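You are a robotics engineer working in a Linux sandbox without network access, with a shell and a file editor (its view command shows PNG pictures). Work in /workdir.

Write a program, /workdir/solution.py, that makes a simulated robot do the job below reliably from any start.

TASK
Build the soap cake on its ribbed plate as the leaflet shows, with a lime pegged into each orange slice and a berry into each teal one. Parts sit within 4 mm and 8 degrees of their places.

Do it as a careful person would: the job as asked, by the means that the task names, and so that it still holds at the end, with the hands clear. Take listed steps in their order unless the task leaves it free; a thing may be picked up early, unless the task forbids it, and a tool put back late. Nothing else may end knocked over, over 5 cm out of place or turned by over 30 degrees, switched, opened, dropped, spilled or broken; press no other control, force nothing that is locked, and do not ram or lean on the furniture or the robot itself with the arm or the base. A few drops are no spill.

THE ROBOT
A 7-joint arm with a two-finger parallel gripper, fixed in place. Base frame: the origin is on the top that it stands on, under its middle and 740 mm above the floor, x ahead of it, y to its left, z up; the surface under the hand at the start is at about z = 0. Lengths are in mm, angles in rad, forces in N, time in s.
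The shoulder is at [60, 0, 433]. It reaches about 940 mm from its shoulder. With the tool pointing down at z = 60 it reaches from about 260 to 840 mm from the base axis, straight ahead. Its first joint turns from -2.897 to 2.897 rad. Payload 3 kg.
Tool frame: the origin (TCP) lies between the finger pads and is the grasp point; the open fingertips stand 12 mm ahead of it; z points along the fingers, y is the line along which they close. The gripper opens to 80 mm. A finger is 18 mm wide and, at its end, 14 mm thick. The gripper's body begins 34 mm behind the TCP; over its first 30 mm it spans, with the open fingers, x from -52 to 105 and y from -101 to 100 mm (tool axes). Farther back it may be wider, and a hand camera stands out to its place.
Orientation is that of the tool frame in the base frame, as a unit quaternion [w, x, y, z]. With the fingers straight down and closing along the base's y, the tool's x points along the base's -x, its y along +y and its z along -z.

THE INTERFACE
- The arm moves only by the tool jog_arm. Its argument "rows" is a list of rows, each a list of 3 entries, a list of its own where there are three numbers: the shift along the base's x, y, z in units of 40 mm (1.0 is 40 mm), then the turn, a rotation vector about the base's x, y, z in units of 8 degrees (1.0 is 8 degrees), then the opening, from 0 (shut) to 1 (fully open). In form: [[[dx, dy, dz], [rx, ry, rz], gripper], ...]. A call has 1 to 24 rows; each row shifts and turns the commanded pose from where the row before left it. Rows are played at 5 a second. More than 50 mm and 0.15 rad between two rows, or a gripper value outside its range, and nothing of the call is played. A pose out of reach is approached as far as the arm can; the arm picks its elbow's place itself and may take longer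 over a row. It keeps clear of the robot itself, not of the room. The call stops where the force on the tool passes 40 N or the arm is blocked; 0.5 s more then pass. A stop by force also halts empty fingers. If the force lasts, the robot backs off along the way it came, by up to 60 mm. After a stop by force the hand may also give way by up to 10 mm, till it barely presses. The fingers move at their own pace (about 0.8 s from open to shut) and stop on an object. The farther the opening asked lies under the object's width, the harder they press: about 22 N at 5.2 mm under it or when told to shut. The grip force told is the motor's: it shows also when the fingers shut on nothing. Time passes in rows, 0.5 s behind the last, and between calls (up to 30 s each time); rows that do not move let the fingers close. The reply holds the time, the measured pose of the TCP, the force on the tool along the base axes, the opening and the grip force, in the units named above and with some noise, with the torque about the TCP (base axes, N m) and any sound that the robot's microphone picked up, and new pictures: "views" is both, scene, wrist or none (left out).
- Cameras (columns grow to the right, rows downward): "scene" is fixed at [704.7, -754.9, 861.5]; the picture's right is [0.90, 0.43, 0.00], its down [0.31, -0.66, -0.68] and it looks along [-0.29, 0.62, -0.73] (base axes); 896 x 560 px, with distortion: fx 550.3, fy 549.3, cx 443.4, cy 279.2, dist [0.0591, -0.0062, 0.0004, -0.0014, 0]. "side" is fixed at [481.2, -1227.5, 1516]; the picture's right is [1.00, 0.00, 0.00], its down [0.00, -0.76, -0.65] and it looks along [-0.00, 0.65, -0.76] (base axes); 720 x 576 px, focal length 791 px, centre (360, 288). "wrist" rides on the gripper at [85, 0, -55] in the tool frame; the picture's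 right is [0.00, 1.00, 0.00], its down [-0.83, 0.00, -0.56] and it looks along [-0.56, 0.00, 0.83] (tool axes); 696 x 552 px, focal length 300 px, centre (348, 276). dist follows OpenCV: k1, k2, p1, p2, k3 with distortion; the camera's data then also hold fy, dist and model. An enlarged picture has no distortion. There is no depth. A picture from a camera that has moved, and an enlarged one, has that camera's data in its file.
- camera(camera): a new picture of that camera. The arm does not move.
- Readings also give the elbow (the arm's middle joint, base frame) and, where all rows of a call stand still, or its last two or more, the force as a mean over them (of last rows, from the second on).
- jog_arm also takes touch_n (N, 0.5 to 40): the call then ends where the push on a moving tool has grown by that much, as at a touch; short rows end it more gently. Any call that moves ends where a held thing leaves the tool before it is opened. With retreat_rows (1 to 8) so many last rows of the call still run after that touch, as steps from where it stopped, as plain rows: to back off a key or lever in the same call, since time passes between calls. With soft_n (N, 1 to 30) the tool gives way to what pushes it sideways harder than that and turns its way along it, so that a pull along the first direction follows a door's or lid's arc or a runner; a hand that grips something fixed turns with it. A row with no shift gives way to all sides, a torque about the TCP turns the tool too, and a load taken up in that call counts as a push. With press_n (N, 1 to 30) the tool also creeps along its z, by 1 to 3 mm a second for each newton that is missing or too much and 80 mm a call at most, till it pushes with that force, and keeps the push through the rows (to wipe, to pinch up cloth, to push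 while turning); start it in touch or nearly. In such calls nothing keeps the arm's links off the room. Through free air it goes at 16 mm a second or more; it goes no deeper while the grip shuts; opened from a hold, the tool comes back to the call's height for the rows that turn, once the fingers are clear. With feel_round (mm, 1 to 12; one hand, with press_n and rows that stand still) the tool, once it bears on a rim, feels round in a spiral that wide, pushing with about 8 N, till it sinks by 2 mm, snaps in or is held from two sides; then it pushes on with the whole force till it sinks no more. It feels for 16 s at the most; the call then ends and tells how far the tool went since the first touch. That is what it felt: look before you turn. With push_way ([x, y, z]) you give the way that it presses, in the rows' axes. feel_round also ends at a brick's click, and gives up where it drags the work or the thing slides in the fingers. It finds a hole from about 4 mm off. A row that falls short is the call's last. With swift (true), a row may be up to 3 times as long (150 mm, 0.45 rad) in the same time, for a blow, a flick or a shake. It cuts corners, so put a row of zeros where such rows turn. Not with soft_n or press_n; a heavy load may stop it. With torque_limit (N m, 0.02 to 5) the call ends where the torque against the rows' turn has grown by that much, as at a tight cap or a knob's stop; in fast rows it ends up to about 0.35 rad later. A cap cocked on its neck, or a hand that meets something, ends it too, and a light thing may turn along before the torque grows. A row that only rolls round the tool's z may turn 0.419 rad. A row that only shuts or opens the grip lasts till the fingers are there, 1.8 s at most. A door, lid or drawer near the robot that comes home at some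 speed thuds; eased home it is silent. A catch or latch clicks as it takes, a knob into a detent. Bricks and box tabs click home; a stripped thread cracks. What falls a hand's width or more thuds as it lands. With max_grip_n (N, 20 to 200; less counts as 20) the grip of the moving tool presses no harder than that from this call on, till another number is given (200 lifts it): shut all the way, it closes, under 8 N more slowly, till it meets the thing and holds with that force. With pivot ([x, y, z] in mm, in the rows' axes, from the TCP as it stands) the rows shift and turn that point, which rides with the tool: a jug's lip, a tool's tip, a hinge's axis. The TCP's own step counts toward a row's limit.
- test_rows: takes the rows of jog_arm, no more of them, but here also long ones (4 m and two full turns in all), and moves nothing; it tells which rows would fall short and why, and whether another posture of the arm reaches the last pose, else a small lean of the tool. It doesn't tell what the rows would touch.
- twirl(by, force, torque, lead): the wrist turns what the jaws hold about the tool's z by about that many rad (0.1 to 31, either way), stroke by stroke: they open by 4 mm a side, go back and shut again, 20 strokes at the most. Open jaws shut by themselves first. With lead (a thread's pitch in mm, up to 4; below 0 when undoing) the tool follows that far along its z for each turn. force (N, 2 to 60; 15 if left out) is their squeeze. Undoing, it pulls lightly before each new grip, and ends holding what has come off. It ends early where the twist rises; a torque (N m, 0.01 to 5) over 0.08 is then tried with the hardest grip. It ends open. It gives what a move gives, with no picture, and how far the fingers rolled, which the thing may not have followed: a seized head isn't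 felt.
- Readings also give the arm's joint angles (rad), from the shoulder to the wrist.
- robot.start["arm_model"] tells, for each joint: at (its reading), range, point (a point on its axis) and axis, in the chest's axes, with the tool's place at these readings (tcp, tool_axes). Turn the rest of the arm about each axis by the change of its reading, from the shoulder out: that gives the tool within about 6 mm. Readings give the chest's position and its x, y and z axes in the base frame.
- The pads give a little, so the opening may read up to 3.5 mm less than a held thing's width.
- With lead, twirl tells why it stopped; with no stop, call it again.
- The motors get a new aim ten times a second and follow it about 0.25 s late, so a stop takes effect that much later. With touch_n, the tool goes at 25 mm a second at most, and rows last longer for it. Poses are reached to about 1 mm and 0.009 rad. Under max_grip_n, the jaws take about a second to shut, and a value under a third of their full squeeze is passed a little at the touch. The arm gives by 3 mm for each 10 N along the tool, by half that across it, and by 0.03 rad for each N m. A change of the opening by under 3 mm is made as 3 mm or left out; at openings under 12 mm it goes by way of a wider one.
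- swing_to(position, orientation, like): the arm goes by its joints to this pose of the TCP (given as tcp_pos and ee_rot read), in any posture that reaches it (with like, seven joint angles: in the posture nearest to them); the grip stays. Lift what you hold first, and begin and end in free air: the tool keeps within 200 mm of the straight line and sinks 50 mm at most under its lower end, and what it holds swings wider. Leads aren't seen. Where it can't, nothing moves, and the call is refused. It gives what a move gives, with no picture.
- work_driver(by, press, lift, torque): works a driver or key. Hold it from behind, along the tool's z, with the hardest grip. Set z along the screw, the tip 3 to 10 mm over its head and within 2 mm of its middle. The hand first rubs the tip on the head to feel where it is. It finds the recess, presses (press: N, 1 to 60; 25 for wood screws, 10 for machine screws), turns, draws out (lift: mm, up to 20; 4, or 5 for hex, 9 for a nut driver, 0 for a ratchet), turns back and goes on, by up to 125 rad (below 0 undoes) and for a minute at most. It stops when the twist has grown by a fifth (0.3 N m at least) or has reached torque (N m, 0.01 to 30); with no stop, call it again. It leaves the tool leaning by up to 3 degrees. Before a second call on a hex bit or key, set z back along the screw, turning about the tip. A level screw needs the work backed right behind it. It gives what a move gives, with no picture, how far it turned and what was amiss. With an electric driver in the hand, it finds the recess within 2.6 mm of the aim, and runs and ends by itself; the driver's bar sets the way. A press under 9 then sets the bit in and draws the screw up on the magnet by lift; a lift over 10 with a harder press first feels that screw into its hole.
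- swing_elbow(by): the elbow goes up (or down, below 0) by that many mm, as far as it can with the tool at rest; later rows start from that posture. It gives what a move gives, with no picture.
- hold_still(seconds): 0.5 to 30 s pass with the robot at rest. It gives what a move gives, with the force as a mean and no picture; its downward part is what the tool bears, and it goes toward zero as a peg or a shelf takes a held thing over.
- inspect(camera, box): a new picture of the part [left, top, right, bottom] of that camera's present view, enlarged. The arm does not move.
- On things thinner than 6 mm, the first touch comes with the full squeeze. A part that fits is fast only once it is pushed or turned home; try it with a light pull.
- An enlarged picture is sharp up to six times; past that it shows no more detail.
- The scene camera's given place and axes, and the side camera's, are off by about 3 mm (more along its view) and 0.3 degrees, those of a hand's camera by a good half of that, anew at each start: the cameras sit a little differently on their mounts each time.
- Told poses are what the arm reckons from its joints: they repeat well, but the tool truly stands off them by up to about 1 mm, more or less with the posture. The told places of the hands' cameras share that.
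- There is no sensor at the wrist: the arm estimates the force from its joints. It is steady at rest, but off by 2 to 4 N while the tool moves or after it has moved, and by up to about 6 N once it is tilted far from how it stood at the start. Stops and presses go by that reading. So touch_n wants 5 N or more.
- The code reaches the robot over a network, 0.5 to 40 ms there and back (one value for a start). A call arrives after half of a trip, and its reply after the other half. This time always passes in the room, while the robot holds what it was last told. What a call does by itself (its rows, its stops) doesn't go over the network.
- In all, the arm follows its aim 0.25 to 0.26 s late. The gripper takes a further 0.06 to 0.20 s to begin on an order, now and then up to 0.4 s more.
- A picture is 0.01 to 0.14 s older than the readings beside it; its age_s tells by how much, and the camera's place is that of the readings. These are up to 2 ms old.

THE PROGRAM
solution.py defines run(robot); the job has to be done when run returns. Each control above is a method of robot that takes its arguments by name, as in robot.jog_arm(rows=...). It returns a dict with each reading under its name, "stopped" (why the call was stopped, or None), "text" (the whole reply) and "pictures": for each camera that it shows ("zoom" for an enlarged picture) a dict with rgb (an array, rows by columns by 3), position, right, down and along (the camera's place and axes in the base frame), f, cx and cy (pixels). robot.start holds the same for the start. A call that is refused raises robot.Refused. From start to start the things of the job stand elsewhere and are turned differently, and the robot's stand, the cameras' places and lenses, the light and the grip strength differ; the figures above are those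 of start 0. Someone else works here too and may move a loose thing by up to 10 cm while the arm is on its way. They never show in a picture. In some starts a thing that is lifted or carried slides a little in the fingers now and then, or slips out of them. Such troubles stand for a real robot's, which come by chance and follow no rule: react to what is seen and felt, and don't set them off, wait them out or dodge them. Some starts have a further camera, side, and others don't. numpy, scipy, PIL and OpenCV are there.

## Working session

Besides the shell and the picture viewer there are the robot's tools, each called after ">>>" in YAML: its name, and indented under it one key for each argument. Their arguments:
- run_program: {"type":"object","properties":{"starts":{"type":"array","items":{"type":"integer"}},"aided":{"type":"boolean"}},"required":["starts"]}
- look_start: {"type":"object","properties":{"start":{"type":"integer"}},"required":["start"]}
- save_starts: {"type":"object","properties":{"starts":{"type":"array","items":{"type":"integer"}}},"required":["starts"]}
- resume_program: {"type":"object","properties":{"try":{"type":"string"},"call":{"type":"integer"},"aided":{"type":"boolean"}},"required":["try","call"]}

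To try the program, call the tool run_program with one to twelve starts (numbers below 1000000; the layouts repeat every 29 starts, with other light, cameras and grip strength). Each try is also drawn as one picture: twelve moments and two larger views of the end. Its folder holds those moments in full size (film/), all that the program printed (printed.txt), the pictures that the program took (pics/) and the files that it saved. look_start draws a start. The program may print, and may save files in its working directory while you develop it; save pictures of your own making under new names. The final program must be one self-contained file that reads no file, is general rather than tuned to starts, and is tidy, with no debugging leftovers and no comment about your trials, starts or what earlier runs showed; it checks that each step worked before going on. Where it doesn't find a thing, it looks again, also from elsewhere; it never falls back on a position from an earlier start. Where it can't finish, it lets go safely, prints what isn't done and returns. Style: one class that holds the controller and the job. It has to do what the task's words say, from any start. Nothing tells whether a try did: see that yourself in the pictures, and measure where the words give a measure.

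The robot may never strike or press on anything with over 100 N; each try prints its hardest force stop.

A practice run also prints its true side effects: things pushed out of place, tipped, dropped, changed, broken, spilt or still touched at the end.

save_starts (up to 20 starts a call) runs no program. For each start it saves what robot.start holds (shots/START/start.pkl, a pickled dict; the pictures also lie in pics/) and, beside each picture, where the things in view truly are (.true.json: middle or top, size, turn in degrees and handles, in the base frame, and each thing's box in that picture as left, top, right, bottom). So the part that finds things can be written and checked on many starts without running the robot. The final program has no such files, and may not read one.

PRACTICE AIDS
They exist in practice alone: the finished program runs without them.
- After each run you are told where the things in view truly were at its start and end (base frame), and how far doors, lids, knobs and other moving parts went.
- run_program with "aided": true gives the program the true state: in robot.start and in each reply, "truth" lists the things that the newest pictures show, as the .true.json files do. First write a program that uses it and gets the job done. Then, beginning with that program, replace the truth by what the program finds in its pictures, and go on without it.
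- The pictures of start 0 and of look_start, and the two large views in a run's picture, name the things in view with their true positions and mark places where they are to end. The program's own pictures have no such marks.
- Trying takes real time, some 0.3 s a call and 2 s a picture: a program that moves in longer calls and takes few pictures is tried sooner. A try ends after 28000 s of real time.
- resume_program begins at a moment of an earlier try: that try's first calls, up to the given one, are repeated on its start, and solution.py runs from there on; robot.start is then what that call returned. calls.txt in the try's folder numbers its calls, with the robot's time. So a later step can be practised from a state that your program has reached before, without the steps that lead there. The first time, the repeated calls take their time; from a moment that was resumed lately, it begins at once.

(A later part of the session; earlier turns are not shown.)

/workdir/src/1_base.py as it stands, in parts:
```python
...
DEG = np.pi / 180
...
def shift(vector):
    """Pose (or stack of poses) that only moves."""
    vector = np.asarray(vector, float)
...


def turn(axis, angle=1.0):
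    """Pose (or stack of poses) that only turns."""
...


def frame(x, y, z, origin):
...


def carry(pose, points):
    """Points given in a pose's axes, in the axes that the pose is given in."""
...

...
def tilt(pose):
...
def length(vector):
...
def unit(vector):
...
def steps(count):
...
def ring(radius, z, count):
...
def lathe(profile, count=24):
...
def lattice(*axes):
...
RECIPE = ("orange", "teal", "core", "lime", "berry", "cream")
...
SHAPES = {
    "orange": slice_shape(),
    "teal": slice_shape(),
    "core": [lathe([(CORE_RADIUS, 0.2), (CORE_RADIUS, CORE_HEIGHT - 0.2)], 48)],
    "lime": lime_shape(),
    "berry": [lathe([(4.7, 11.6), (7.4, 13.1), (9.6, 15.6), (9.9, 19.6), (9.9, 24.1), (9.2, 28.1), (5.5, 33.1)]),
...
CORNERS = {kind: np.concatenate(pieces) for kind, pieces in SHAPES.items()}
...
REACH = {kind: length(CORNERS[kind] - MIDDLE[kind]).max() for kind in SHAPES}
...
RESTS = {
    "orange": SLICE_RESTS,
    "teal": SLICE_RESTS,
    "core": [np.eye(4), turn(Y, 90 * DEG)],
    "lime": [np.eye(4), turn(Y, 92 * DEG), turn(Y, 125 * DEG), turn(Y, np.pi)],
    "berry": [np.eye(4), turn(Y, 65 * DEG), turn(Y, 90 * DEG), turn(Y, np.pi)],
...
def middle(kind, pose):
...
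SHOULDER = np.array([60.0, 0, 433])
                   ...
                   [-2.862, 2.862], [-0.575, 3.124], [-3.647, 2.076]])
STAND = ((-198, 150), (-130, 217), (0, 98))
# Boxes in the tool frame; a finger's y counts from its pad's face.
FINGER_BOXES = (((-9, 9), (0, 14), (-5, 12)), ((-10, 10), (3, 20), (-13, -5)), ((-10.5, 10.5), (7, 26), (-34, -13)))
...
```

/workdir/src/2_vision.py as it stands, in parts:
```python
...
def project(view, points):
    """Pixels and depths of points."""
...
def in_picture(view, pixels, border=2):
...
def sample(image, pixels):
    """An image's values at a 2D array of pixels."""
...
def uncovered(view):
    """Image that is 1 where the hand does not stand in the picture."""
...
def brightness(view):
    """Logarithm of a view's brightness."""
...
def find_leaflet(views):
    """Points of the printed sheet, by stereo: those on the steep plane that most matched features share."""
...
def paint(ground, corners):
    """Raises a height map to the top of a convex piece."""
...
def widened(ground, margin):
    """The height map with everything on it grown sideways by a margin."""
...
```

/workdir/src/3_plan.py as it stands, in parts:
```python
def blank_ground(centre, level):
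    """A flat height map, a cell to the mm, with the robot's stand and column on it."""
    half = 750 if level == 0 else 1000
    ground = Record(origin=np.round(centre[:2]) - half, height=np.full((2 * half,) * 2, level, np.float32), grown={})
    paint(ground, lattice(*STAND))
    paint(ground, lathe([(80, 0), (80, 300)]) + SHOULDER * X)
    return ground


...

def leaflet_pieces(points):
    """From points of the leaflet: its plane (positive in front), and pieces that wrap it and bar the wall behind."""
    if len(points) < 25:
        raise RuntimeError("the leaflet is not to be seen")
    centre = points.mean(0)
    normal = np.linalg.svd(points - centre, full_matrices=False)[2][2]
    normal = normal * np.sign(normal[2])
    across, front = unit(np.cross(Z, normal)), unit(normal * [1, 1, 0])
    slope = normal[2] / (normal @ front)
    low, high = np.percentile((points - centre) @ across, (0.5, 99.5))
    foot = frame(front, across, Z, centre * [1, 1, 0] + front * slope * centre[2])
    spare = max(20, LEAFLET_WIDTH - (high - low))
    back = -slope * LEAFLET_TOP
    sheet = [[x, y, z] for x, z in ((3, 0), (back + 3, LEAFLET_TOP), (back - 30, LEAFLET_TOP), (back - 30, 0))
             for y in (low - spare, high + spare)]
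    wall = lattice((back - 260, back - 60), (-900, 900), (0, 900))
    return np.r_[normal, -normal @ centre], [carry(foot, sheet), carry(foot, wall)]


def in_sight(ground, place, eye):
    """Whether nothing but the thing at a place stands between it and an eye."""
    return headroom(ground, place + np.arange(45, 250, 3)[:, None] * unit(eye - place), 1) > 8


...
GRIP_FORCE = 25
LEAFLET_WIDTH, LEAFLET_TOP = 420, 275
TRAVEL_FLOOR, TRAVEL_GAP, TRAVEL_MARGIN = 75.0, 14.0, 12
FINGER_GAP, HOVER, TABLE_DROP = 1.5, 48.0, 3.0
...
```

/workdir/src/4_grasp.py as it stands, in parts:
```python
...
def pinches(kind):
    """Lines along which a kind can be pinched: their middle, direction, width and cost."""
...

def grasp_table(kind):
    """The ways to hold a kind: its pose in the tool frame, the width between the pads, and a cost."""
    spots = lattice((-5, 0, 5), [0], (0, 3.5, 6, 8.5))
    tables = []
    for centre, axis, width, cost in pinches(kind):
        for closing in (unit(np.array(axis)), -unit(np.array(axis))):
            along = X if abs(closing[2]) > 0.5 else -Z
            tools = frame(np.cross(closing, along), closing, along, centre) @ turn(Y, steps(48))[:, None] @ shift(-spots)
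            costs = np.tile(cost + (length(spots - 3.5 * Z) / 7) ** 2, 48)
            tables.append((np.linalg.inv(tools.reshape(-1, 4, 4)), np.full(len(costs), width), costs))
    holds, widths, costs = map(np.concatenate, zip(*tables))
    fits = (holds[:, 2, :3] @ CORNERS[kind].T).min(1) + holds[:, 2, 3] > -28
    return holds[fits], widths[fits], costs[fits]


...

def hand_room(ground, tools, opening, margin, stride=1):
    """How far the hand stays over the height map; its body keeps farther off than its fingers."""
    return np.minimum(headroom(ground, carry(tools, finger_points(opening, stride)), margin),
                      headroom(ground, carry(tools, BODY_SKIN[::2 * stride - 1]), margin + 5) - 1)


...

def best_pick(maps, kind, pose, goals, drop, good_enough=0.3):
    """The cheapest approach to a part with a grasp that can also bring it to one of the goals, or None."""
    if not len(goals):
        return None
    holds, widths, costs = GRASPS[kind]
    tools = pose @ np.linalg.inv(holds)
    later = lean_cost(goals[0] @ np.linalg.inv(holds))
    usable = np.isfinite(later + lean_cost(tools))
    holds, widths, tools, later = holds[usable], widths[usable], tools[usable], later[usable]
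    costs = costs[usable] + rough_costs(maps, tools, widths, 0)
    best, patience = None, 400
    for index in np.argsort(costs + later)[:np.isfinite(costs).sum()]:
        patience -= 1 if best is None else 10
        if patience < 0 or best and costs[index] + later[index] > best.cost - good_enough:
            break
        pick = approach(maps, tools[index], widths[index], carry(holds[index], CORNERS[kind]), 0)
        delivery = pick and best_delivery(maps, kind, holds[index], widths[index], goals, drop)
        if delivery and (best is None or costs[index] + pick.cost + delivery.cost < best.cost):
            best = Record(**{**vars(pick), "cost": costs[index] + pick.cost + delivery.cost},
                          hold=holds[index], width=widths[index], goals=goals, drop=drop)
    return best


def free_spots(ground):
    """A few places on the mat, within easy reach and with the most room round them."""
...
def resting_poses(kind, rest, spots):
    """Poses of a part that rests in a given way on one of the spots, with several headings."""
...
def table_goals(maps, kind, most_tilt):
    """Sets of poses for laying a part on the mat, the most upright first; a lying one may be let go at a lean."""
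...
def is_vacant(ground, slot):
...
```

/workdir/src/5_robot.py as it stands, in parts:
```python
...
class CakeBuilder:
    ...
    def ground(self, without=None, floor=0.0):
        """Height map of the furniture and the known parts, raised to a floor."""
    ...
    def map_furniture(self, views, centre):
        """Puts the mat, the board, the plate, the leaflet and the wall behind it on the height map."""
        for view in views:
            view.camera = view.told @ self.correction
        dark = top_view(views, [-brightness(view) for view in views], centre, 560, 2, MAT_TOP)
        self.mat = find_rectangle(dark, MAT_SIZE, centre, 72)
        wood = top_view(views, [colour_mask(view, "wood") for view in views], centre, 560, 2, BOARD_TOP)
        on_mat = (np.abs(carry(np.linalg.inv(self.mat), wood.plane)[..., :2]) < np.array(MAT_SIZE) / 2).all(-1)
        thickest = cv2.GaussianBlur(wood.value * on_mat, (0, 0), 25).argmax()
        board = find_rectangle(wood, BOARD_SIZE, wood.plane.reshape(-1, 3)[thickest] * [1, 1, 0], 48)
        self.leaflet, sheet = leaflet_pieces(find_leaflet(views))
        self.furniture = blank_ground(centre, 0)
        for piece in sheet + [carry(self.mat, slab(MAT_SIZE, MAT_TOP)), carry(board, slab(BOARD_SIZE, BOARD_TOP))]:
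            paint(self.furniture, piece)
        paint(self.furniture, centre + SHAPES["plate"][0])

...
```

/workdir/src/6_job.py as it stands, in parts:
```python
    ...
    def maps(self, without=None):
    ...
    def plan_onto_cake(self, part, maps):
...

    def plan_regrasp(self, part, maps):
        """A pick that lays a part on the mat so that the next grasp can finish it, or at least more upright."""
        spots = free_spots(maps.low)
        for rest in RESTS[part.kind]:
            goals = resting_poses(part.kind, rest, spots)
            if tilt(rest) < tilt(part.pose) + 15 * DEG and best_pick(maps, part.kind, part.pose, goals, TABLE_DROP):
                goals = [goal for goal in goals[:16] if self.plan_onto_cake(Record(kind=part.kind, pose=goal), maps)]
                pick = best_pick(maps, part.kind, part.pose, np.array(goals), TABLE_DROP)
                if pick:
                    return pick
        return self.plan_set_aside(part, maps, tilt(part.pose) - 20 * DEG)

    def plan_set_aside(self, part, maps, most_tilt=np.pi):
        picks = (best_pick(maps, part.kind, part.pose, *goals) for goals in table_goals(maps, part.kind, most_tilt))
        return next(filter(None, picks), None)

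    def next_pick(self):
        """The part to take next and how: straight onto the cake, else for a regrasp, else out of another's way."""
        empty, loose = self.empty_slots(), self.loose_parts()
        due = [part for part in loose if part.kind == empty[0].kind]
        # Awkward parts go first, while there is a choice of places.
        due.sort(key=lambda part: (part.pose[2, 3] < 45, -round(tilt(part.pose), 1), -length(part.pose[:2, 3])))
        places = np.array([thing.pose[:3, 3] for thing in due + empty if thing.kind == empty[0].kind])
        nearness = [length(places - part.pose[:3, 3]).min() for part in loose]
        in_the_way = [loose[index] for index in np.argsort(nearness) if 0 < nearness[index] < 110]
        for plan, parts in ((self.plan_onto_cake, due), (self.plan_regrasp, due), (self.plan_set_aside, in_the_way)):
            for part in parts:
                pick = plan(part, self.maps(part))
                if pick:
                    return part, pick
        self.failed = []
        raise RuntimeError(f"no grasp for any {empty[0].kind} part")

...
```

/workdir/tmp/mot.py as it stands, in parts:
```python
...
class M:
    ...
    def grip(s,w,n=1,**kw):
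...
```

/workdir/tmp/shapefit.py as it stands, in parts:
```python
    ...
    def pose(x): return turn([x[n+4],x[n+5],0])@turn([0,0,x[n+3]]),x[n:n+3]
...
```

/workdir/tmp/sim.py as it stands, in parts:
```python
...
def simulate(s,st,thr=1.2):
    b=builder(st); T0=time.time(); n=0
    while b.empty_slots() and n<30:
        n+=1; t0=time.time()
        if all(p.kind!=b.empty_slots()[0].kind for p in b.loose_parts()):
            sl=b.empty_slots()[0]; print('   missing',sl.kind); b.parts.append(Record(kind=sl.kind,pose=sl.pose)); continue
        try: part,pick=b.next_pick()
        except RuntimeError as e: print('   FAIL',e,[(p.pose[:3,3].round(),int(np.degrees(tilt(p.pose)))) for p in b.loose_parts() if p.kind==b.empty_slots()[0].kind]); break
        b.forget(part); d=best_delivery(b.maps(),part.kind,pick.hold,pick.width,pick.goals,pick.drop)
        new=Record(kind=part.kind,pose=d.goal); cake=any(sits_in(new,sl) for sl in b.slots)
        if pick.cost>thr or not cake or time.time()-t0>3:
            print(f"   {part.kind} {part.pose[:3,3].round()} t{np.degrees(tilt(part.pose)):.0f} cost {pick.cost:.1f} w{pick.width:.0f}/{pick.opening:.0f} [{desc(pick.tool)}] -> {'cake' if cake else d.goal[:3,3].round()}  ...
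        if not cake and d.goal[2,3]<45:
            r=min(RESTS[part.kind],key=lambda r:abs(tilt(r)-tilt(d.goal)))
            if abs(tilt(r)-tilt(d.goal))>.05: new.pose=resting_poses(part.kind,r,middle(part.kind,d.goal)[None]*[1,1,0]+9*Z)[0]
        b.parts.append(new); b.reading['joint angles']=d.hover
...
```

View /workdir/tmp/m0.png

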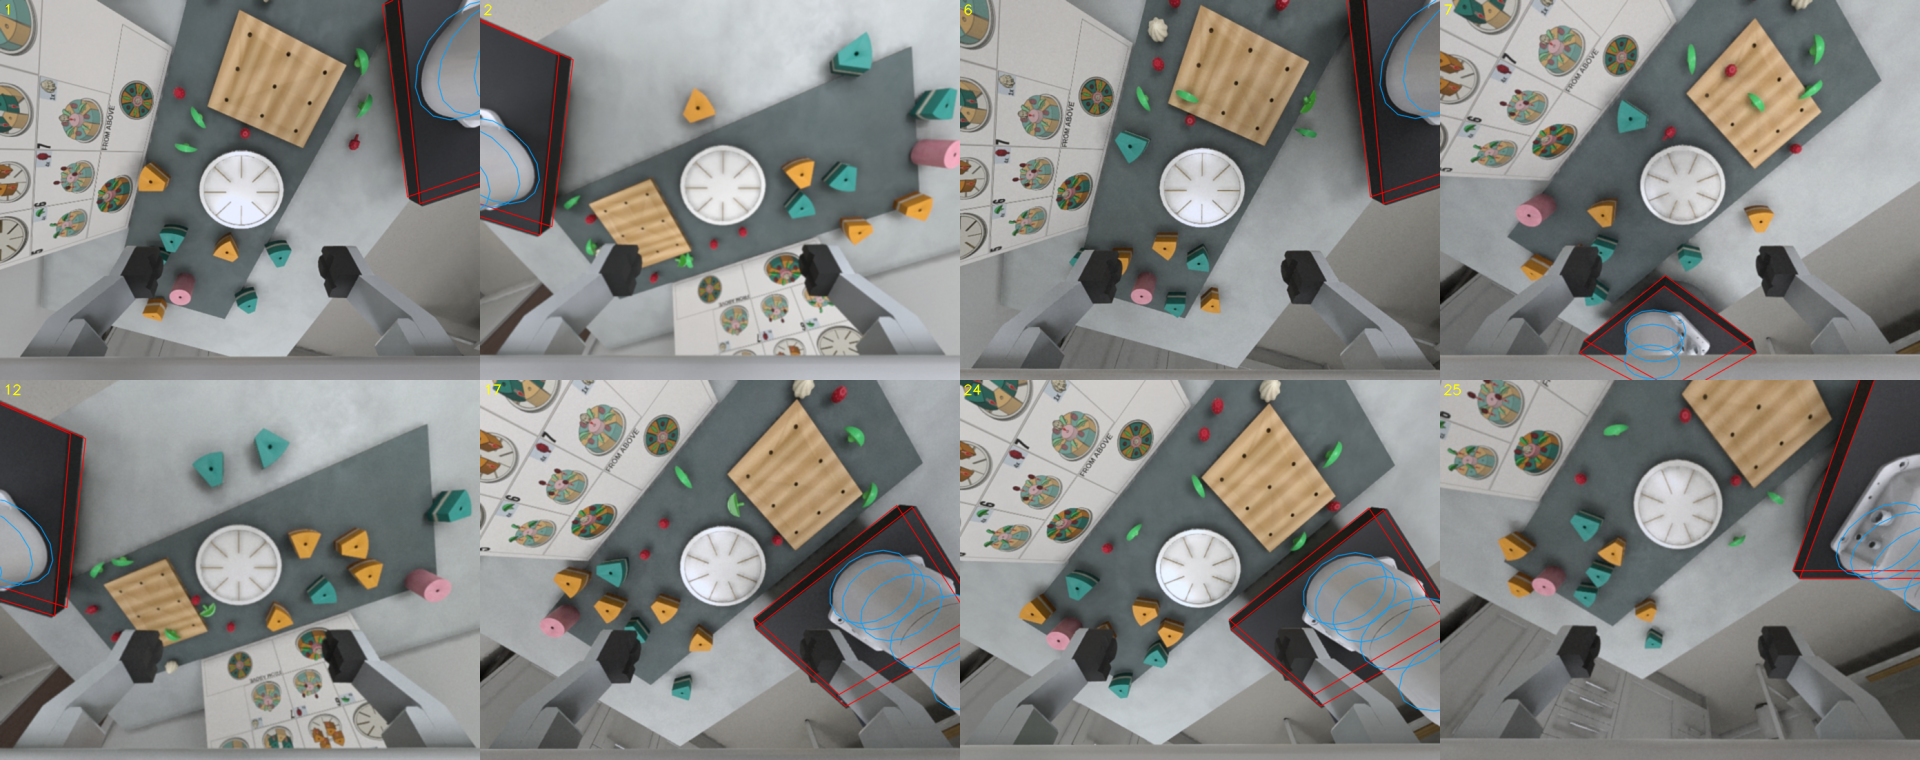

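```bash
cd /workdir; python3 - <<'EOF'
p=open('src/3_plan.py').read()
old=p[p.index("def leaflet_pieces(points):"):p.index("def in_sight")]
new='''def leaflet_pieces(views):
    """The leaflet's plane (positive in front), and pieces that wrap it and bar the wall behind it."""
    points = find_leaflet(views)
    if len(points) < 25:
        raise RuntimeError("the leaflet is not to be seen")
    centre = points.mean(0)
    normal = np.linalg.svd(points - centre, full_matrices=False)[2][2]
    normal = normal * np.sign(normal[2])
    across, front = unit(np.cross(Z, normal)), unit(normal * [1, 1, 0])
    slope = normal[2] / (normal @ front)
    foot = frame(front, across, Z, centre * [1, 1, 0] + front * slope * centre[2])
    low, high = np.percentile((points - centre) @ across, (0.5, 99.5))
    offsets, contrast = np.arange(high - LEAFLET_HALF + 15, low + LEAFLET_HALF - 15), 0
    for view in views:
        for side in (1, -1):
            edge = lattice([0], offsets + side * LEAFLET_HALF, np.arange(20, 220, 5))
            edge[:, 0] = -slope * edge[:, 2]
            inner, outer = (project(view, carry(foot, edge + Y * side * step))[0] for step in (-4, 4))
            pixels = np.array([inner, outer])
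            shown = (in_picture(view, pixels) * sample(uncovered(view), pixels)).min(0)
            contrast -= (np.clip(np.diff(sample(brightness(view), pixels), axis=0)[0], -0.2, 0.2) * shown)
    foot = foot @ shift(Y * offsets[contrast.reshape(len(offsets), -1).sum(1).argmax()] if len(offsets) else 0 * Y)
    back = -slope * LEAFLET_TOP
    sheet = [[x, y, z] for x, z in ((3, 0), (back + 3, LEAFLET_TOP), (back - 30, LEAFLET_TOP), (back - 30, 0))
             for y in (-LEAFLET_HALF - 6, LEAFLET_HALF + 6)]
    wall = lattice((back - 260, back - 60), (-900, 900), (0, 900))
    return np.r_[normal, -normal @ centre], [carry(foot, sheet), carry(foot, wall)]


'''
p=p.replace(old,new).replace("LEAFLET_WIDTH, LEAFLET_TOP = 420, 275","LEAFLET_HALF, LEAFLET_TOP = 210, 275")
p=p.replace("paint(ground, lathe([(80, 0), (80, 300)]) + SHOULDER * X)","paint(ground, lathe([(76, 0), (76, 115), (64, 150), (60, 300)]) + SHOULDER * X)")
open('src/3_plan.py','w').write(p)
b=open('src/1_base.py').read()
b=b.replace("STAND = ((-198, 150), (-130, 217), (0, 98))","STAND = ((-197, 148), (-128, 215), (0, 98))")
open('src/1_base.py','w').write(b)
r=open('src/5_robot.py').read()
r=r.replace("leaflet_pieces(find_leaflet(views))","leaflet_pieces(views)")
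open('src/5_robot.py','w').write(r)

g=open('src/4_grasp.py').read()
old=g[g.index("def grasp_table(kind):"):g.index("def hand_room")]
new='''def rough_pinches(kind, pose):
    """Level lines along which a part can be pinched as it lies without being squeezed out; it may turn in the grip."""
    lines, centre = [], middle(kind, pose)
    for axis in ring(1, 0, 36)[:18]:
        axes = np.linalg.inv(pose) @ frame(np.cross(Z, axis), Z, axis, centre)
        sides = [Record(origin=np.full(2, -60), height=np.full((121, 121), -99, np.float32), grown={}) for _ in "ab"]
        for piece in SHAPES[kind]:
            for side, mirror in zip(sides, (1, -1)):
                paint(side, carry(np.linalg.inv(axes), piece) * [1, 1, mirror])
        # How fast the width between the pads falls off round a place tells the angle of the wedge that they hold.
        width = widened(sides[0], 8) + widened(sides[1], 8)
        wedge = (width - cv2.erode(width, np.ones((5, 5)))) / 5
        front, back = (side.height.max() for side in sides)
        for row, column in 4 * np.argwhere((width[::4, ::4] > 8) & (wedge[::4, ::4] < 0.55)):
            place = np.array([row - 60, column - 60, (front - back) / 2])
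            cost = 4 * wedge[row, column] + (length(place[:2]) / REACH[kind]) ** 2
            lines.append((carry(axes, place), axes[:3, 2], front + back, cost))
    return sorted(lines, key=lambda line: line[3])[:700]


def grasp_table(kind, lines, spots):
    """The ways to hold a kind by lines through spots of the pads: its pose in the tool frame, width and cost."""
    tables, turns = [], turn(Y, steps(48))[:, None] @ shift(-spots)
    for centre, axis, width, cost in lines:
        for closing in (unit(np.array(axis)), -unit(np.array(axis))):
            along = unit(np.cross(closing, np.cross(closing, Z if abs(closing[2]) < 0.9 else X)))
            tools = frame(np.cross(closing, along), closing, along, centre) @ turns
            costs = np.tile(cost + (length(spots - PAD_MIDDLE) / 7) ** 2, 48)
            tables.append((np.linalg.inv(tools.reshape(-1, 4, 4)), np.full(len(costs), width), costs))
    holds, widths, costs = map(np.concatenate, zip(*tables))
    fits = (holds[:, 2, :3] @ CORNERS[kind].T).min(1) + holds[:, 2, 3] > -28
    return holds[fits], widths[fits], costs[fits]


GRASPS = {kind: grasp_table(kind, pinches(kind), lattice((-5, 0, 5), [0], (0, 3.5, 6, 8.5))) for kind in RECIPE}


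'''
g=g.replace(old,new)
g=g.replace("def best_pick(maps, kind, pose, goals, drop, good_enough=0.3):","def best_pick(maps, kind, pose, goals, drop, rough=False):")
g=g.replace("    holds, widths, costs = GRASPS[kind]\n","    holds, widths, costs = grasp_table(kind, rough_pinches(kind, pose), PAD_MIDDLE[None]) if rough else GRASPS[kind]\n")
g=g.replace("best.cost - good_enough","best.cost - 0.3").replace("goals=goals, drop=drop)","goals=goals, drop=drop, rough=rough)")
open('src/4_grasp.py','w').write(g)
b=open('src/1_base.py').read()
b=b.replace("# Boxes in the tool frame;","PAD_MIDDLE = 3.5 * Z\n# Boxes in the tool frame;")
open('src/1_base.py','w').write(b)

j=open('src/6_job.py').read()
old=j[j.index("    def plan_regrasp(self"):j.index("    def next_pick(self):")]
new='''    def plan_regrasp(self, part, maps):
        """A pick that lays a part on the mat so that the next grasp can finish it, or at least more upright."""
        kind, spots = part.kind, free_spots(maps.low)
        for rest in RESTS[kind]:
            goals = resting_poses(kind, rest, spots)
            if tilt(rest) < tilt(part.pose) + 15 * DEG and best_pick(maps, kind, part.pose, goals, TABLE_DROP):
                goals = [goal for goal in goals[:16] if self.plan_onto_cake(Record(kind=kind, pose=goal), maps)]
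                pick = best_pick(maps, kind, part.pose, np.array(goals), TABLE_DROP)
                if pick:
                    return pick
        lower = table_goals(maps, kind, tilt(part.pose) - 20 * DEG)
        return next(filter(None, (best_pick(maps, kind, part.pose, *goals) for goals in lower)), None)

    def plan_set_aside(self, part, maps):
        """A pick that moves a part, lying as it does, to a free spot."""
        spots = free_spots(maps.low)
        spots = spots[length(spots - part.pose[:3, 3]) > 60]
        goals = resting_poses(part.kind, shift(-part.pose[:3, 3]) @ part.pose, spots)
        picks = (best_pick(maps, part.kind, part.pose, goals, TABLE_DROP, rough) for rough in (False, True))
        return next(filter(None, picks), None)

'''
j=j.replace(old,new)
j=j.replace('''        for plan, parts in ((self.plan_onto_cake, due), (self.plan_regrasp, due), (self.plan_set_aside, in_the_way)):
''','''        if not any(is_vacant(self.ground(), slot) for slot in empty if slot.kind == empty[0].kind):
            due = [part for part in due if self.plan_onto_cake(part, self.maps(part))]
        for plan, parts in ((self.plan_onto_cake, due), (self.plan_regrasp, due),
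                            (self.plan_set_aside, due + in_the_way)):
''')
open('src/6_job.py','w').write(j)
EOF
sh tmp/build.sh; cd tmp; rm state*.pkl; sed -i 's/if pick.cost>thr or not cake or time.time()-t0>3:/if pick.cost>3 or not cake or time.time()-t0>8:/; s/cost {pick.cost:.1f} w/cost {pick.cost:.1f} {"ROUGH" if pick.rough else ""} w/' sim.py; export OMP_NUM_THREADS=1 OPENBLAS_NUM_THREADS=1; (python3 sim.py 0 1 2 6 7 12 > a.log 2>&1 &  python3 sim.py 17 21 22 24 25 27 28 > b.log 2>&1; wait); cat a.log b.log
```

```text
0 moves 18 left 0 19 s
    1 teal [577.0, 405.0, 24.0] 14 [-1.62  2.73 -0.36] -0.1 0.3 0.74
   orange [834. 328.   5.] t17 cost 7.5  w54/80 [lean 41 cam 39 sl 12] -> cake t0 [lean 52 cam 53 sl 0] up 0.0 0.7s
   orange [865. 212.   8.] t0 cost 3.6  w54/80 [lean 38 cam 38 sl 0] -> cake t0 [lean 38 cam 38 sl 0] up 0.0 0.6s
   lime [172. -67.   9.] t0 cost 4.6  w46/54 [lean 38 cam 38 sl -0] -> [570. 282.   9.] t0 [lean 38 cam 38 sl 0] up 0.0 1.3s
   lime [175.  11.   0.] t0 cost 3.4 ROUGH w29/55 [lean 52 cam 52 sl 0] -> [570. 282.   9.] t0 [lean 52 cam 52 sl 0] up 0.0 1.3s
   berry [192.  63.  10.] t90 cost 4.7  w33/59 [lean 45 cam 45 sl -0] -> [587. 282.  19.] t90 [lean 45 cam 45 sl 0] up 0.0 2.6s
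   berry [587. 282.  19.] t90 cost 3.5  w20/46 [lean 30 cam -30 sl 0] -> cake t0 [lean 60 cam 60 sl -0] up 0.3 0.8s
1 moves 21 left 0 27 s
    2 lime [465.0, -133.0, 25.0] 0 [-20.57 -18.64  -8.01] 95.3 -69.4 0.93
   orange [884. 211.   8.] t0 cost 4.9 ROUGH w61/80 [lean 37 cam 37 sl -0] -> [565. 266.   9.] t0 [lean 37 cam 37 sl -0] up 0.0 1.3s
   teal [772. 398.   4.] t16 cost 2.9  w53/79 [lean 31 cam 30 sl 6] -> [570. 286.   9.] t0 [lean 45 cam 45 sl 0] up 0.0 6.2s
   core [834. 323.   7.] t15 cost 4.2  w54/80 [lean 31 cam 30 sl 5] -> cake t0 [lean 45 cam 45 sl -0] up 0.0 0.6s
   lime [ 428. -153.   18.] t95 cost 0.1 ROUGH w33/59 [lean 1 cam 1 sl -0] -> [ 309. -310.   18.] t95 [lean 1 cam 1 sl -0] up 0.0 1.6s
   lime [ 309. -309.   17.] t92 cost 1.5  w46/72 [lean 2 cam 2 sl 0] -> [559. 275.  17.] t92 [lean 2 cam 2 sl 0] up 0.0 2.3s
   lime [559. 275.  17.] t92 cost 1.5  w46/72 [lean 2 cam 2 sl 0] -> [ 314. -298.   17.] t92 [lean 2 cam 2 sl 0] up 0.0 1.9s
   lime [ 314. -298.   17.] t92 cost 1.5  w46/72 [lean 2 cam 2 sl 0] -> [559. 275.  17.] t92 [lean 2 cam 2 sl 0] up 0.0 2.0s
   lime [559. 275.  17.] t92 cost 1.5  w46/72 [lean 2 cam 2 sl 0] -> [ 314. -298.   17.] t92 [lean 2 cam 2 sl 0] up 0.0 1.9s
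   lime [ 314. -298.   17.] t92 cost 1.5  w46/72 [lean 2 cam 2 sl 0] -> [559. 275.  17.] t92 [lean 2 cam 2 sl 0] up 0.0 2.0s
   lime [559. 275.  17.] t92 cost 1.5  w46/72 [lean 2 cam 2 sl 0] -> [ 314. -298.   17.] t92 [lean 2 cam 2 sl 0] up 0.0 1.9s
   lime [ 314. -298.   17.] t92 cost 1.5  w46/72 [lean 2 cam 2 sl 0] -> [559. 275.  17.] t92 [lean 2 cam 2 sl 0] up 0.0 2.1s
   lime [559. 275.  17.] t92 cost 1.5  w46/72 [lean 2 cam 2 sl 0] -> [ 314. -298.   17.] t92 [lean 2 cam 2 sl 0] up 0.0 2.1s
   lime [ 314. -298.   17.] t92 cost 1.5  w46/72 [lean 2 cam 2 sl 0] -> [559. 275.  17.] t92 [lean 2 cam 2 sl 0] up 0.0 2.0s
   lime [559. 275.  17.] t92 cost 1.5  w46/72 [lean 2 cam 2 sl 0] -> [ 314. -298.   17.] t92 [lean 2 cam 2 sl 0] up 0.0 1.9s
   lime [ 314. -298.   17.] t92 cost 1.5  w46/72 [lean 2 cam 2 sl 0] -> [559. 275.  17.] t92 [lean 2 cam 2 sl 0] up 0.0 2.1s
   lime [559. 275.  17.] t92 cost 1.5  w46/72 [lean 2 cam 2 sl 0] -> [ 314. -298.   17.] t92 [lean 2 cam 2 sl 0] up 0.0 1.9s
   lime [ 314. -298.   17.] t92 cost 1.5  w46/72 [lean 2 cam 2 sl 0] -> [559. 275.  17.] t92 [lean 2 cam 2 sl 0] up 0.0 2.0s
   lime [559. 275.  17.] t92 cost 1.5  w46/72 [lean 2 cam 2 sl 0] -> [ 314. -298.   17.] t92 [lean 2 cam 2 sl 0] up 0.0 1.9s
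   lime [ 314. -298.   17.] t92 cost 1.5  w46/72 [lean 2 cam 2 sl 0] -> [559. 275.  17.] t92 [lean 2 cam 2 sl 0] up 0.0 2.0s
   lime [559. 275.  17.] t92 cost 1.5  w46/72 [lean 2 cam 2 sl 0] -> [ 314. -298.   17.] t92 [lean 2 cam 2 sl 0] up 0.0 2.0s
   lime [ 314. -298.   17.] t92 cost 1.5  w46/72 [lean 2 cam 2 sl 0] -> [559. 275.  17.] t92 [lean 2 cam 2 sl 0] up 0.0 2.0s
2 moves 30 left 8 54 s
   orange [882. 215.   9.] t0 cost 5.0  w53/79 [lean 37 cam 37 sl 0] -> cake t0 [lean 38 cam 37 sl 0] up 0.0 0.6s
   teal [558. -63.   9.] t0 cost 0.6  w54/80 [lean 0 cam -0 sl -0] -> [565. 276.   9.] t0 [lean 0 cam 0 sl 0] up 0.0 4.1s
   lime [213. -16.  25.] t127 cost 1.6 ROUGH w41/55 [lean 1 cam -1 sl -0] -> [617. 239.  33.] t127 [lean 1 cam -1 sl -0] up 0.0 1.2s
   lime [617. 239.  33.] t127 cost 2.3  w46/72 [lean 24 cam 22 sl -8] -> [654. 176.  17.] t92 [lean 13 cam -13 sl 0] up 0.0 1.5s
   lime [654. 176.  17.] t92 cost 1.5  w46/72 [lean 2 cam 2 sl 0] -> [559. 270.  17.] t92 [lean 2 cam 2 sl 0] up 0.0 1.7s
   lime [559. 270.  17.] t92 cost 1.5  w46/72 [lean 2 cam 2 sl 0] -> [654. 176.  17.] t92 [lean 2 cam 2 sl 0] up 0.0 1.9s
   lime [654. 176.  17.] t92 cost 1.5  w46/72 [lean 2 cam 2 sl 0] -> [559. 270.  17.] t92 [lean 2 cam 2 sl 0] up 0.0 1.8s
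   lime [559. 270.  17.] t92 cost 1.5  w46/72 [lean 2 cam 2 sl 0] -> [654. 176.  17.] t92 [lean 2 cam 2 sl 0] up 0.0 1.8s
   lime [654. 176.  17.] t92 cost 1.5  w46/72 [lean 2 cam 2 sl 0] -> [559. 270.  17.] t92 [lean 2 cam 2 sl 0] up 0.0 1.7s
   lime [559. 270.  17.] t92 cost 1.5  w46/72 [lean 2 cam 2 sl 0] -> [654. 176.  17.] t92 [lean 2 cam 2 sl 0] up 0.0 1.8s
   lime [654. 176.  17.] t92 cost 1.5  w46/72 [lean 2 cam 2 sl 0] -> [559. 270.  17.] t92 [lean 2 cam 2 sl 0] up 0.0 1.8s
   lime [559. 270.  17.] t92 cost 1.5  w46/72 [lean 2 cam 2 sl 0] -> [654. 176.  17.] t92 [lean 2 cam 2 sl 0] up 0.0 1.7s
   lime [654. 176.  17.] t92 cost 1.5  w46/72 [lean 2 cam 2 sl 0] -> [559. 270.  17.] t92 [lean 2 cam 2 sl 0] up 0.0 1.7s
   lime [559. 270.  17.] t92 cost 1.5  w46/72 [lean 2 cam 2 sl 0] -> [654. 176.  17.] t92 [lean 2 cam 2 sl 0] up 0.0 1.8s
   lime [654. 176.  17.] t92 cost 1.5  w46/72 [lean 2 cam 2 sl 0] -> [559. 270.  17.] t92 [lean 2 cam 2 sl 0] up 0.0 1.7s
   lime [559. 270.  17.] t92 cost 1.5  w46/72 [lean 2 cam 2 sl 0] -> [654. 176.  17.] t92 [lean 2 cam 2 sl 0] up 0.0 1.8s
   lime [654. 176.  17.] t92 cost 1.5  w46/72 [lean 2 cam 2 sl 0] -> [559. 270.  17.] t92 [lean 2 cam 2 sl 0] up 0.0 1.7s
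   lime [559. 270.  17.] t92 cost 1.5  w46/72 [lean 2 cam 2 sl 0] -> [654. 176.  17.] t92 [lean 2 cam 2 sl 0] up 0.0 1.8s
   lime [654. 176.  17.] t92 cost 1.5  w46/72 [lean 2 cam 2 sl 0] -> [559. 270.  17.] t92 [lean 2 cam 2 sl 0] up 0.0 1.7s
6 moves 30 left 6 41 s
   teal [222.  85.   9.] t0 cost 1.2  w54/80 [lean 0 cam -0 sl 0] -> [ 393. -156.    9.] t0 [lean 0 cam 0 sl 0] up 0.0 5.4s
   berry [ 371. -355.   18.] t90 cost 2.9  w33/47 [lean 15 cam 15 sl 0] -> [388.  -9.  19.] t90 [lean 15 cam 15 sl -0] up 0.0 2.6s
   berry [388.  -9.  19.] t90 cost 3.5  w20/46 [lean 37 cam 37 sl -0] -> cake t0 [lean 53 cam -53 sl -0] up 0.1 0.7s
7 moves 20 left 0 30 s
   teal [801. 357.   6.] t15 cost 4.2  w54/80 [lean 31 cam 30 sl 2] -> [570. 286.   9.] t0 [lean 45 cam 45 sl 0] up 0.0 5.6s
   lime [179. -38.   9.] t0 cost 2.9 ROUGH w44/52 [lean 23 cam -23 sl -0] -> [670. 176.   9.] t0 [lean 23 cam -23 sl -0] up 0.0 2.5s
   berry [403. -26.   9.] t0 cost 0.4  w20/34 [lean 8 cam 8 sl 0] -> [570. 286.   9.] t0 [lean 8 cam 8 sl 0] up 0.0 1.5s
   lime [424. -42.  18.] t93 cost 2.3  w32/42 [lean 4 cam -3 sl 3] -> [660. 201.  17.] t93 [lean 4 cam -3 sl 3] up 0.4 1.5s
   lime [660. 201.  17.] t93 cost 2.2  w32/42 [lean 4 cam -3 sl 3] -> [ 330. -294.   17.] t93 [lean 4 cam -3 sl 3] up 0.4 1.5s
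   lime [ 330. -294.   17.] t93 cost 2.2  w32/42 [lean 4 cam -3 sl 3] -> [660. 201.  17.] t93 [lean 4 cam -3 sl 3] up 0.4 1.5s
   lime [660. 201.  17.] t93 cost 2.2  w32/42 [lean 4 cam -3 sl 3] -> [ 330. -294.   17.] t93 [lean 4 cam -3 sl 3] up 0.4 1.5s
   lime [ 330. -294.   17.] t93 cost 2.2  w32/42 [lean 4 cam -3 sl 3] -> [660. 201.  17.] t93 [lean 4 cam -3 sl 3] up 0.4 1.5s
   lime [660. 201.  17.] t93 cost 2.2  w32/42 [lean 4 cam -3 sl 3] -> [ 330. -294.   17.] t93 [lean 4 cam -3 sl 3] up 0.4 1.5s
   lime [ 330. -294.   17.] t93 cost 2.2  w32/42 [lean 4 cam -3 sl 3] -> [660. 201.  17.] t93 [lean 4 cam -3 sl 3] up 0.4 1.5s
   lime [660. 201.  17.] t93 cost 2.2  w32/42 [lean 4 cam -3 sl 3] -> [ 330. -294.   17.] t93 [lean 4 cam -3 sl 3] up 0.4 1.5s
   lime [ 330. -294.   17.] t93 cost 2.2  w32/42 [lean 4 cam -3 sl 3] -> [660. 201.  17.] t93 [lean 4 cam -3 sl 3] up 0.4 1.5s
   lime [660. 201.  17.] t93 cost 2.2  w32/42 [lean 4 cam -3 sl 3] -> [ 330. -294.   17.] t93 [lean 4 cam -3 sl 3] up 0.4 1.6s
   lime [ 330. -294.   17.] t93 cost 2.2  w32/42 [lean 4 cam -3 sl 3] -> [660. 201.  17.] t93 [lean 4 cam -3 sl 3] up 0.4 1.6s
   lime [660. 201.  17.] t93 cost 2.2  w32/42 [lean 4 cam -3 sl 3] -> [ 330. -294.   17.] t93 [lean 4 cam -3 sl 3] up 0.4 1.5s
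   lime [ 330. -294.   17.] t93 cost 2.2  w32/42 [lean 4 cam -3 sl 3] -> [660. 201.  17.] t93 [lean 4 cam -3 sl 3] up 0.4 1.5s
   lime [660. 201.  17.] t93 cost 2.2  w32/42 [lean 4 cam -3 sl 3] -> [ 330. -294.   17.] t93 [lean 4 cam -3 sl 3] up 0.4 1.5s
   lime [ 330. -294.   17.] t93 cost 2.2  w32/42 [lean 4 cam -3 sl 3] -> [660. 201.  17.] t93 [lean 4 cam -3 sl 3] up 0.4 1.5s
12 moves 30 left 6 43 s
   lime [337.  63.  18.] t95 cost 0.9 ROUGH w41/51 [lean 1 cam -1 sl 0] -> [194. 531.  19.] t95 [lean 1 cam -1 sl 0] up 0.0 1.2s
   lime [187. 545.  17.] t92 cost 1.5  w32/58 [lean 2 cam -0 sl 2] -> [187. 475.  17.] t92 [lean 2 cam -0 sl 2] up 0.0 1.8s
   lime [187. 475.  17.] t92 cost 1.5  w32/58 [lean 2 cam -0 sl 2] -> [187. 545.  17.] t92 [lean 2 cam -0 sl 2] up 0.0 1.8s
   lime [187. 545.  17.] t92 cost 1.5  w32/58 [lean 2 cam -0 sl 2] -> [187. 475.  17.] t92 [lean 2 cam -0 sl 2] up 0.0 1.8s
   lime [187. 475.  17.] t92 cost 1.5  w32/58 [lean 2 cam -0 sl 2] -> [187. 545.  17.] t92 [lean 2 cam -0 sl 2] up 0.0 1.9s
   lime [187. 545.  17.] t92 cost 1.5  w32/58 [lean 2 cam -0 sl 2] -> [187. 475.  17.] t92 [lean 2 cam -0 sl 2] up 0.0 1.9s
   lime [187. 475.  17.] t92 cost 1.5  w32/58 [lean 2 cam -0 sl 2] -> [187. 545.  17.] t92 [lean 2 cam -0 sl 2] up 0.0 2.0s
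   lime [187. 545.  17.] t92 cost 1.5  w32/58 [lean 2 cam -0 sl 2] -> [187. 475.  17.] t92 [lean 2 cam -0 sl 2] up 0.0 1.8s
   lime [187. 475.  17.] t92 cost 1.5  w32/58 [lean 2 cam -0 sl 2] -> [187. 545.  17.] t92 [lean 2 cam -0 sl 2] up 0.0 1.8s
   lime [187. 545.  17.] t92 cost 1.5  w32/58 [lean 2 cam -0 sl 2] -> [187. 475.  17.] t92 [lean 2 cam -0 sl 2] up 0.0 1.9s
   lime [187. 475.  17.] t92 cost 1.5  w32/58 [lean 2 cam -0 sl 2] -> [187. 545.  17.] t92 [lean 2 cam -0 sl 2] up 0.0 1.8s
   lime [187. 545.  17.] t92 cost 1.5  w32/58 [lean 2 cam -0 sl 2] -> [187. 475.  17.] t92 [lean 2 cam -0 sl 2] up 0.0 1.8s
   lime [187. 475.  17.] t92 cost 1.5  w32/58 [lean 2 cam -0 sl 2] -> [187. 545.  17.] t92 [lean 2 cam -0 sl 2] up 0.0 1.9s
   lime [187. 545.  17.] t92 cost 1.5  w32/58 [lean 2 cam -0 sl 2] -> [187. 475.  17.] t92 [lean 2 cam -0 sl 2] up 0.0 1.8s
   lime [187. 475.  17.] t92 cost 1.5  w32/58 [lean 2 cam -0 sl 2] -> [187. 545.  17.] t92 [lean 2 cam -0 sl 2] up 0.0 1.9s
   lime [187. 545.  17.] t92 cost 1.5  w32/58 [lean 2 cam -0 sl 2] -> [187. 475.  17.] t92 [lean 2 cam -0 sl 2] up 0.0 1.8s
   lime [187. 475.  17.] t92 cost 1.5  w32/58 [lean 2 cam -0 sl 2] -> [187. 545.  17.] t92 [lean 2 cam -0 sl 2] up 0.0 2.0s
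   lime [187. 545.  17.] t92 cost 1.5  w32/58 [lean 2 cam -0 sl 2] -> [187. 475.  17.] t92 [lean 2 cam -0 sl 2] up 0.0 1.8s
17 moves 30 left 6 42 s
    21 lime [473.0, -131.0, 16.0] 93 [-1.78 -0.27  0.36] 3.7 0 1.01
   orange [836. 326.   6.] t20 cost 6.1  w54/80 [lean 40 cam 37 sl 14] -> cake t0 [lean 52 cam 53 sl 0] up 0.0 0.6s
   lime [ 456. -128.   18.] t97 cost 0.4 ROUGH w40/54 [lean 8 cam 8 sl 0] -> [571. 264.  19.] t97 [lean 8 cam 8 sl 0] up 0.0 3.1s
   lime [ 505. -144.    9.] t0 cost 4.2  w46/54 [lean 30 cam -30 sl -0] -> [674. 160.   9.] t0 [lean 30 cam -30 sl 0] up 0.0 3.3s
   lime [558. 280.  17.] t92 cost 1.5  w46/72 [lean 2 cam 2 sl 0] -> [653. 175.  17.] t92 [lean 2 cam 2 sl 0] up 0.0 2.5s
   lime [653. 175.  17.] t92 cost 1.5  w46/72 [lean 2 cam 2 sl 0] -> [563. 269.  17.] t92 [lean 2 cam 2 sl 0] up 0.0 2.6s
   lime [563. 269.  17.] t92 cost 1.5  w46/72 [lean 2 cam 2 sl 0] -> [653. 175.  17.] t92 [lean 2 cam 2 sl 0] up 0.0 2.6s
   lime [653. 175.  17.] t92 cost 1.5  w46/72 [lean 2 cam 2 sl 0] -> [563. 269.  17.] t92 [lean 2 cam 2 sl 0] up 0.0 2.7s
   lime [563. 269.  17.] t92 cost 1.5  w46/72 [lean 2 cam 2 sl 0] -> [653. 175.  17.] t92 [lean 2 cam 2 sl 0] up 0.0 2.6s
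   lime [653. 175.  17.] t92 cost 1.5  w46/72 [lean 2 cam 2 sl 0] -> [563. 269.  17.] t92 [lean 2 cam 2 sl 0] up 0.0 2.5s
   lime [563. 269.  17.] t92 cost 1.5  w46/72 [lean 2 cam 2 sl 0] -> [653. 175.  17.] t92 [lean 2 cam 2 sl 0] up 0.0 2.6s
   lime [653. 175.  17.] t92 cost 1.5  w46/72 [lean 2 cam 2 sl 0] -> [563. 269.  17.] t92 [lean 2 cam 2 sl 0] up 0.0 2.5s
   lime [563. 269.  17.] t92 cost 1.5  w46/72 [lean 2 cam 2 sl 0] -> [653. 175.  17.] t92 [lean 2 cam 2 sl 0] up 0.0 2.7s
   lime [653. 175.  17.] t92 cost 1.5  w46/72 [lean 2 cam 2 sl 0] -> [563. 269.  17.] t92 [lean 2 cam 2 sl 0] up 0.0 2.5s
   lime [563. 269.  17.] t92 cost 1.5  w46/72 [lean 2 cam 2 sl 0] -> [653. 175.  17.] t92 [lean 2 cam 2 sl 0] up 0.0 2.6s
   lime [653. 175.  17.] t92 cost 1.5  w46/72 [lean 2 cam 2 sl 0] -> [563. 269.  17.] t92 [lean 2 cam 2 sl 0] up 0.0 2.5s
   lime [563. 269.  17.] t92 cost 1.5  w46/72 [lean 2 cam 2 sl 0] -> [653. 175.  17.] t92 [lean 2 cam 2 sl 0] up 0.0 2.5s
   lime [653. 175.  17.] t92 cost 1.5  w46/72 [lean 2 cam 2 sl 0] -> [563. 269.  17.] t92 [lean 2 cam 2 sl 0] up 0.0 2.5s
   lime [563. 269.  17.] t92 cost 1.5  w46/72 [lean 2 cam 2 sl 0] -> [653. 175.  17.] t92 [lean 2 cam 2 sl 0] up 0.0 2.6s
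   lime [653. 175.  17.] t92 cost 1.5  w46/72 [lean 2 cam 2 sl 0] -> [563. 269.  17.] t92 [lean 2 cam 2 sl 0] up 0.0 2.6s
   lime [563. 269.  17.] t92 cost 1.5  w46/72 [lean 2 cam 2 sl 0] -> [653. 175.  17.] t92 [lean 2 cam 2 sl 0] up 0.0 2.7s
   lime [653. 175.  17.] t92 cost 1.5  w46/72 [lean 2 cam 2 sl 0] -> [563. 269.  17.] t92 [lean 2 cam 2 sl 0] up 0.0 2.6s
21 moves 30 left 8 60 s
   orange [880. 241.  10.] t0 cost 6.2  w54/80 [lean 38 cam 38 sl -0] -> cake t0 [lean 38 cam 38 sl -0] up 0.0 0.6s
   teal [727. 436.   8.] t21 cost 2.5  w53/79 [lean 26 cam 25 sl 8] -> [571. 282.   9.] t0 [lean 45 cam 45 sl 0] up 0.0 6.5s
   lime [223.  -7.  22.] t123 cost 1.1 ROUGH w40/66 [lean 5 cam -5 sl -0] -> [618. 240.  32.] t123 [lean 5 cam -5 sl -0] up 0.0 1.3s
   lime [618. 240.  32.] t123 cost 2.2  w46/60 [lean 20 cam 19 sl -6] -> [655. 177.  17.] t92 [lean 13 cam -13 sl 0] up 2.2 2.0s
   lime [655. 177.  17.] t92 cost 1.5  w46/72 [lean 2 cam 2 sl 0] -> [560. 271.  17.] t92 [lean 2 cam 2 sl 0] up 0.0 1.9s
   lime [560. 271.  17.] t92 cost 1.5  w46/72 [lean 2 cam 2 sl 0] -> [655. 177.  17.] t92 [lean 2 cam 2 sl 0] up 0.0 2.0s
   lime [655. 177.  17.] t92 cost 1.5  w46/72 [lean 2 cam 2 sl 0] -> [560. 271.  17.] t92 [lean 2 cam 2 sl 0] up 0.0 1.9s
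   lime [560. 271.  17.] t92 cost 1.5  w46/72 [lean 2 cam 2 sl 0] -> [655. 177.  17.] t92 [lean 2 cam 2 sl 0] up 0.0 2.0s
   lime [655. 177.  17.] t92 cost 1.5  w46/72 [lean 2 cam 2 sl 0] -> [560. 271.  17.] t92 [lean 2 cam 2 sl 0] up 0.0 1.9s
   lime [560. 271.  17.] t92 cost 1.5  w46/72 [lean 2 cam 2 sl 0] -> [655. 177.  17.] t92 [lean 2 cam 2 sl 0] up 0.0 1.9s
   lime [655. 177.  17.] t92 cost 1.5  w46/72 [lean 2 cam 2 sl 0] -> [560. 271.  17.] t92 [lean 2 cam 2 sl 0] up 0.0 2.0s
   lime [560. 271.  17.] t92 cost 1.5  w46/72 [lean 2 cam 2 sl 0] -> [655. 177.  17.] t92 [lean 2 cam 2 sl 0] up 0.0 2.0s
   lime [655. 177.  17.] t92 cost 1.5  w46/72 [lean 2 cam 2 sl 0] -> [560. 271.  17.] t92 [lean 2 cam 2 sl 0] up 0.0 1.9s
   lime [560. 271.  17.] t92 cost 1.5  w46/72 [lean 2 cam 2 sl 0] -> [655. 177.  17.] t92 [lean 2 cam 2 sl 0] up 0.0 2.0s
   lime [655. 177.  17.] t92 cost 1.5  w46/72 [lean 2 cam 2 sl 0] -> [560. 271.  17.] t92 [lean 2 cam 2 sl 0] up 0.0 2.0s
   lime [560. 271.  17.] t92 cost 1.5  w46/72 [lean 2 cam 2 sl 0] -> [655. 177.  17.] t92 [lean 2 cam 2 sl 0] up 0.0 2.0s
   lime [655. 177.  17.] t92 cost 1.5  w46/72 [lean 2 cam 2 sl 0] -> [560. 271.  17.] t92 [lean 2 cam 2 sl 0] up 0.0 2.0s
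   lime [560. 271.  17.] t92 cost 1.5  w46/72 [lean 2 cam 2 sl 0] -> [655. 177.  17.] t92 [lean 2 cam 2 sl 0] up 0.0 1.9s
   lime [655. 177.  17.] t92 cost 1.5  w46/72 [lean 2 cam 2 sl 0] -> [560. 271.  17.] t92 [lean 2 cam 2 sl 0] up 0.0 1.9s
   lime [560. 271.  17.] t92 cost 1.5  w46/72 [lean 2 cam 2 sl 0] -> [655. 177.  17.] t92 [lean 2 cam 2 sl 0] up 0.0 2.0s
22 moves 30 left 7 52 s
   berry [177. -97.   9.] t0 cost 1.5  w20/46 [lean 38 cam 38 sl 0] -> [203. 545.   9.] t0 [lean 38 cam 38 sl 0] up 0.0 1.7s
   FAIL no grasp for any lime part [(array([166.,  -6.,   9.]), 0)]
24 moves 14 left 6 13 s
    25 orange [224.0, -815.0, 25.0] 11 [ 1.05  0.21 -3.06] -0.1 0.3 0.83
   orange [ 223. -812.    2.] t11 cost 6.1  w59/69 [lean 27 cam -27 sl 3] -> cake t0 [lean 38 cam -38 sl 0] up 0.0 0.7s
   lime [-125. -505.    9.] t0 cost 2.9  w46/54 [lean 0 cam -0 sl 0] -> [ -26. -436.   53.] t0 [lean 0 cam 0 sl 0] up 4.8 1.3s
25 moves 19 left 0 26 s
   teal [713. 414.   9.] t0 cost 0.8  w54/80 [lean 8 cam 8 sl 0] -> [626. 241.   9.] t0 [lean 8 cam 7 sl 0] up 0.0 5.1s
   teal [809. 345.   8.] t15 cost 1.8 ROUGH w65/80 [lean 32 cam 32 sl 0] -> [575. 289.  17.] t15 [lean 32 cam 32 sl 0] up 0.0 1.4s
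   lime [ 478. -138.    9.] t0 cost 1.9  w46/72 [lean 0 cam 0 sl -0] -> [424.  45.  53.] t0 [lean 0 cam 0 sl 0] up 4.8 1.6s
   berry [188.  56.  10.] t90 cost 1.0 ROUGH w27/53 [lean 7 cam -7 sl 0] -> [588. 287.  19.] t90 [lean 7 cam -7 sl 0] up 0.0 1.9s
   FAIL no grasp for any lime part [(array([189., -41.,  23.]), 123)]
27 moves 17 left 6 23 s
   core [847. 350.   9.] t0 cost 4.4  w54/80 [lean 38 cam 38 sl 0] -> [ 361. -203.    9.] t0 [lean 38 cam 38 sl 0] up 0.0 1.3s
   FAIL no grasp for any orange part [(array([871., 257.,   9.]), 0)]
28 moves 5 left 15 4 s
```

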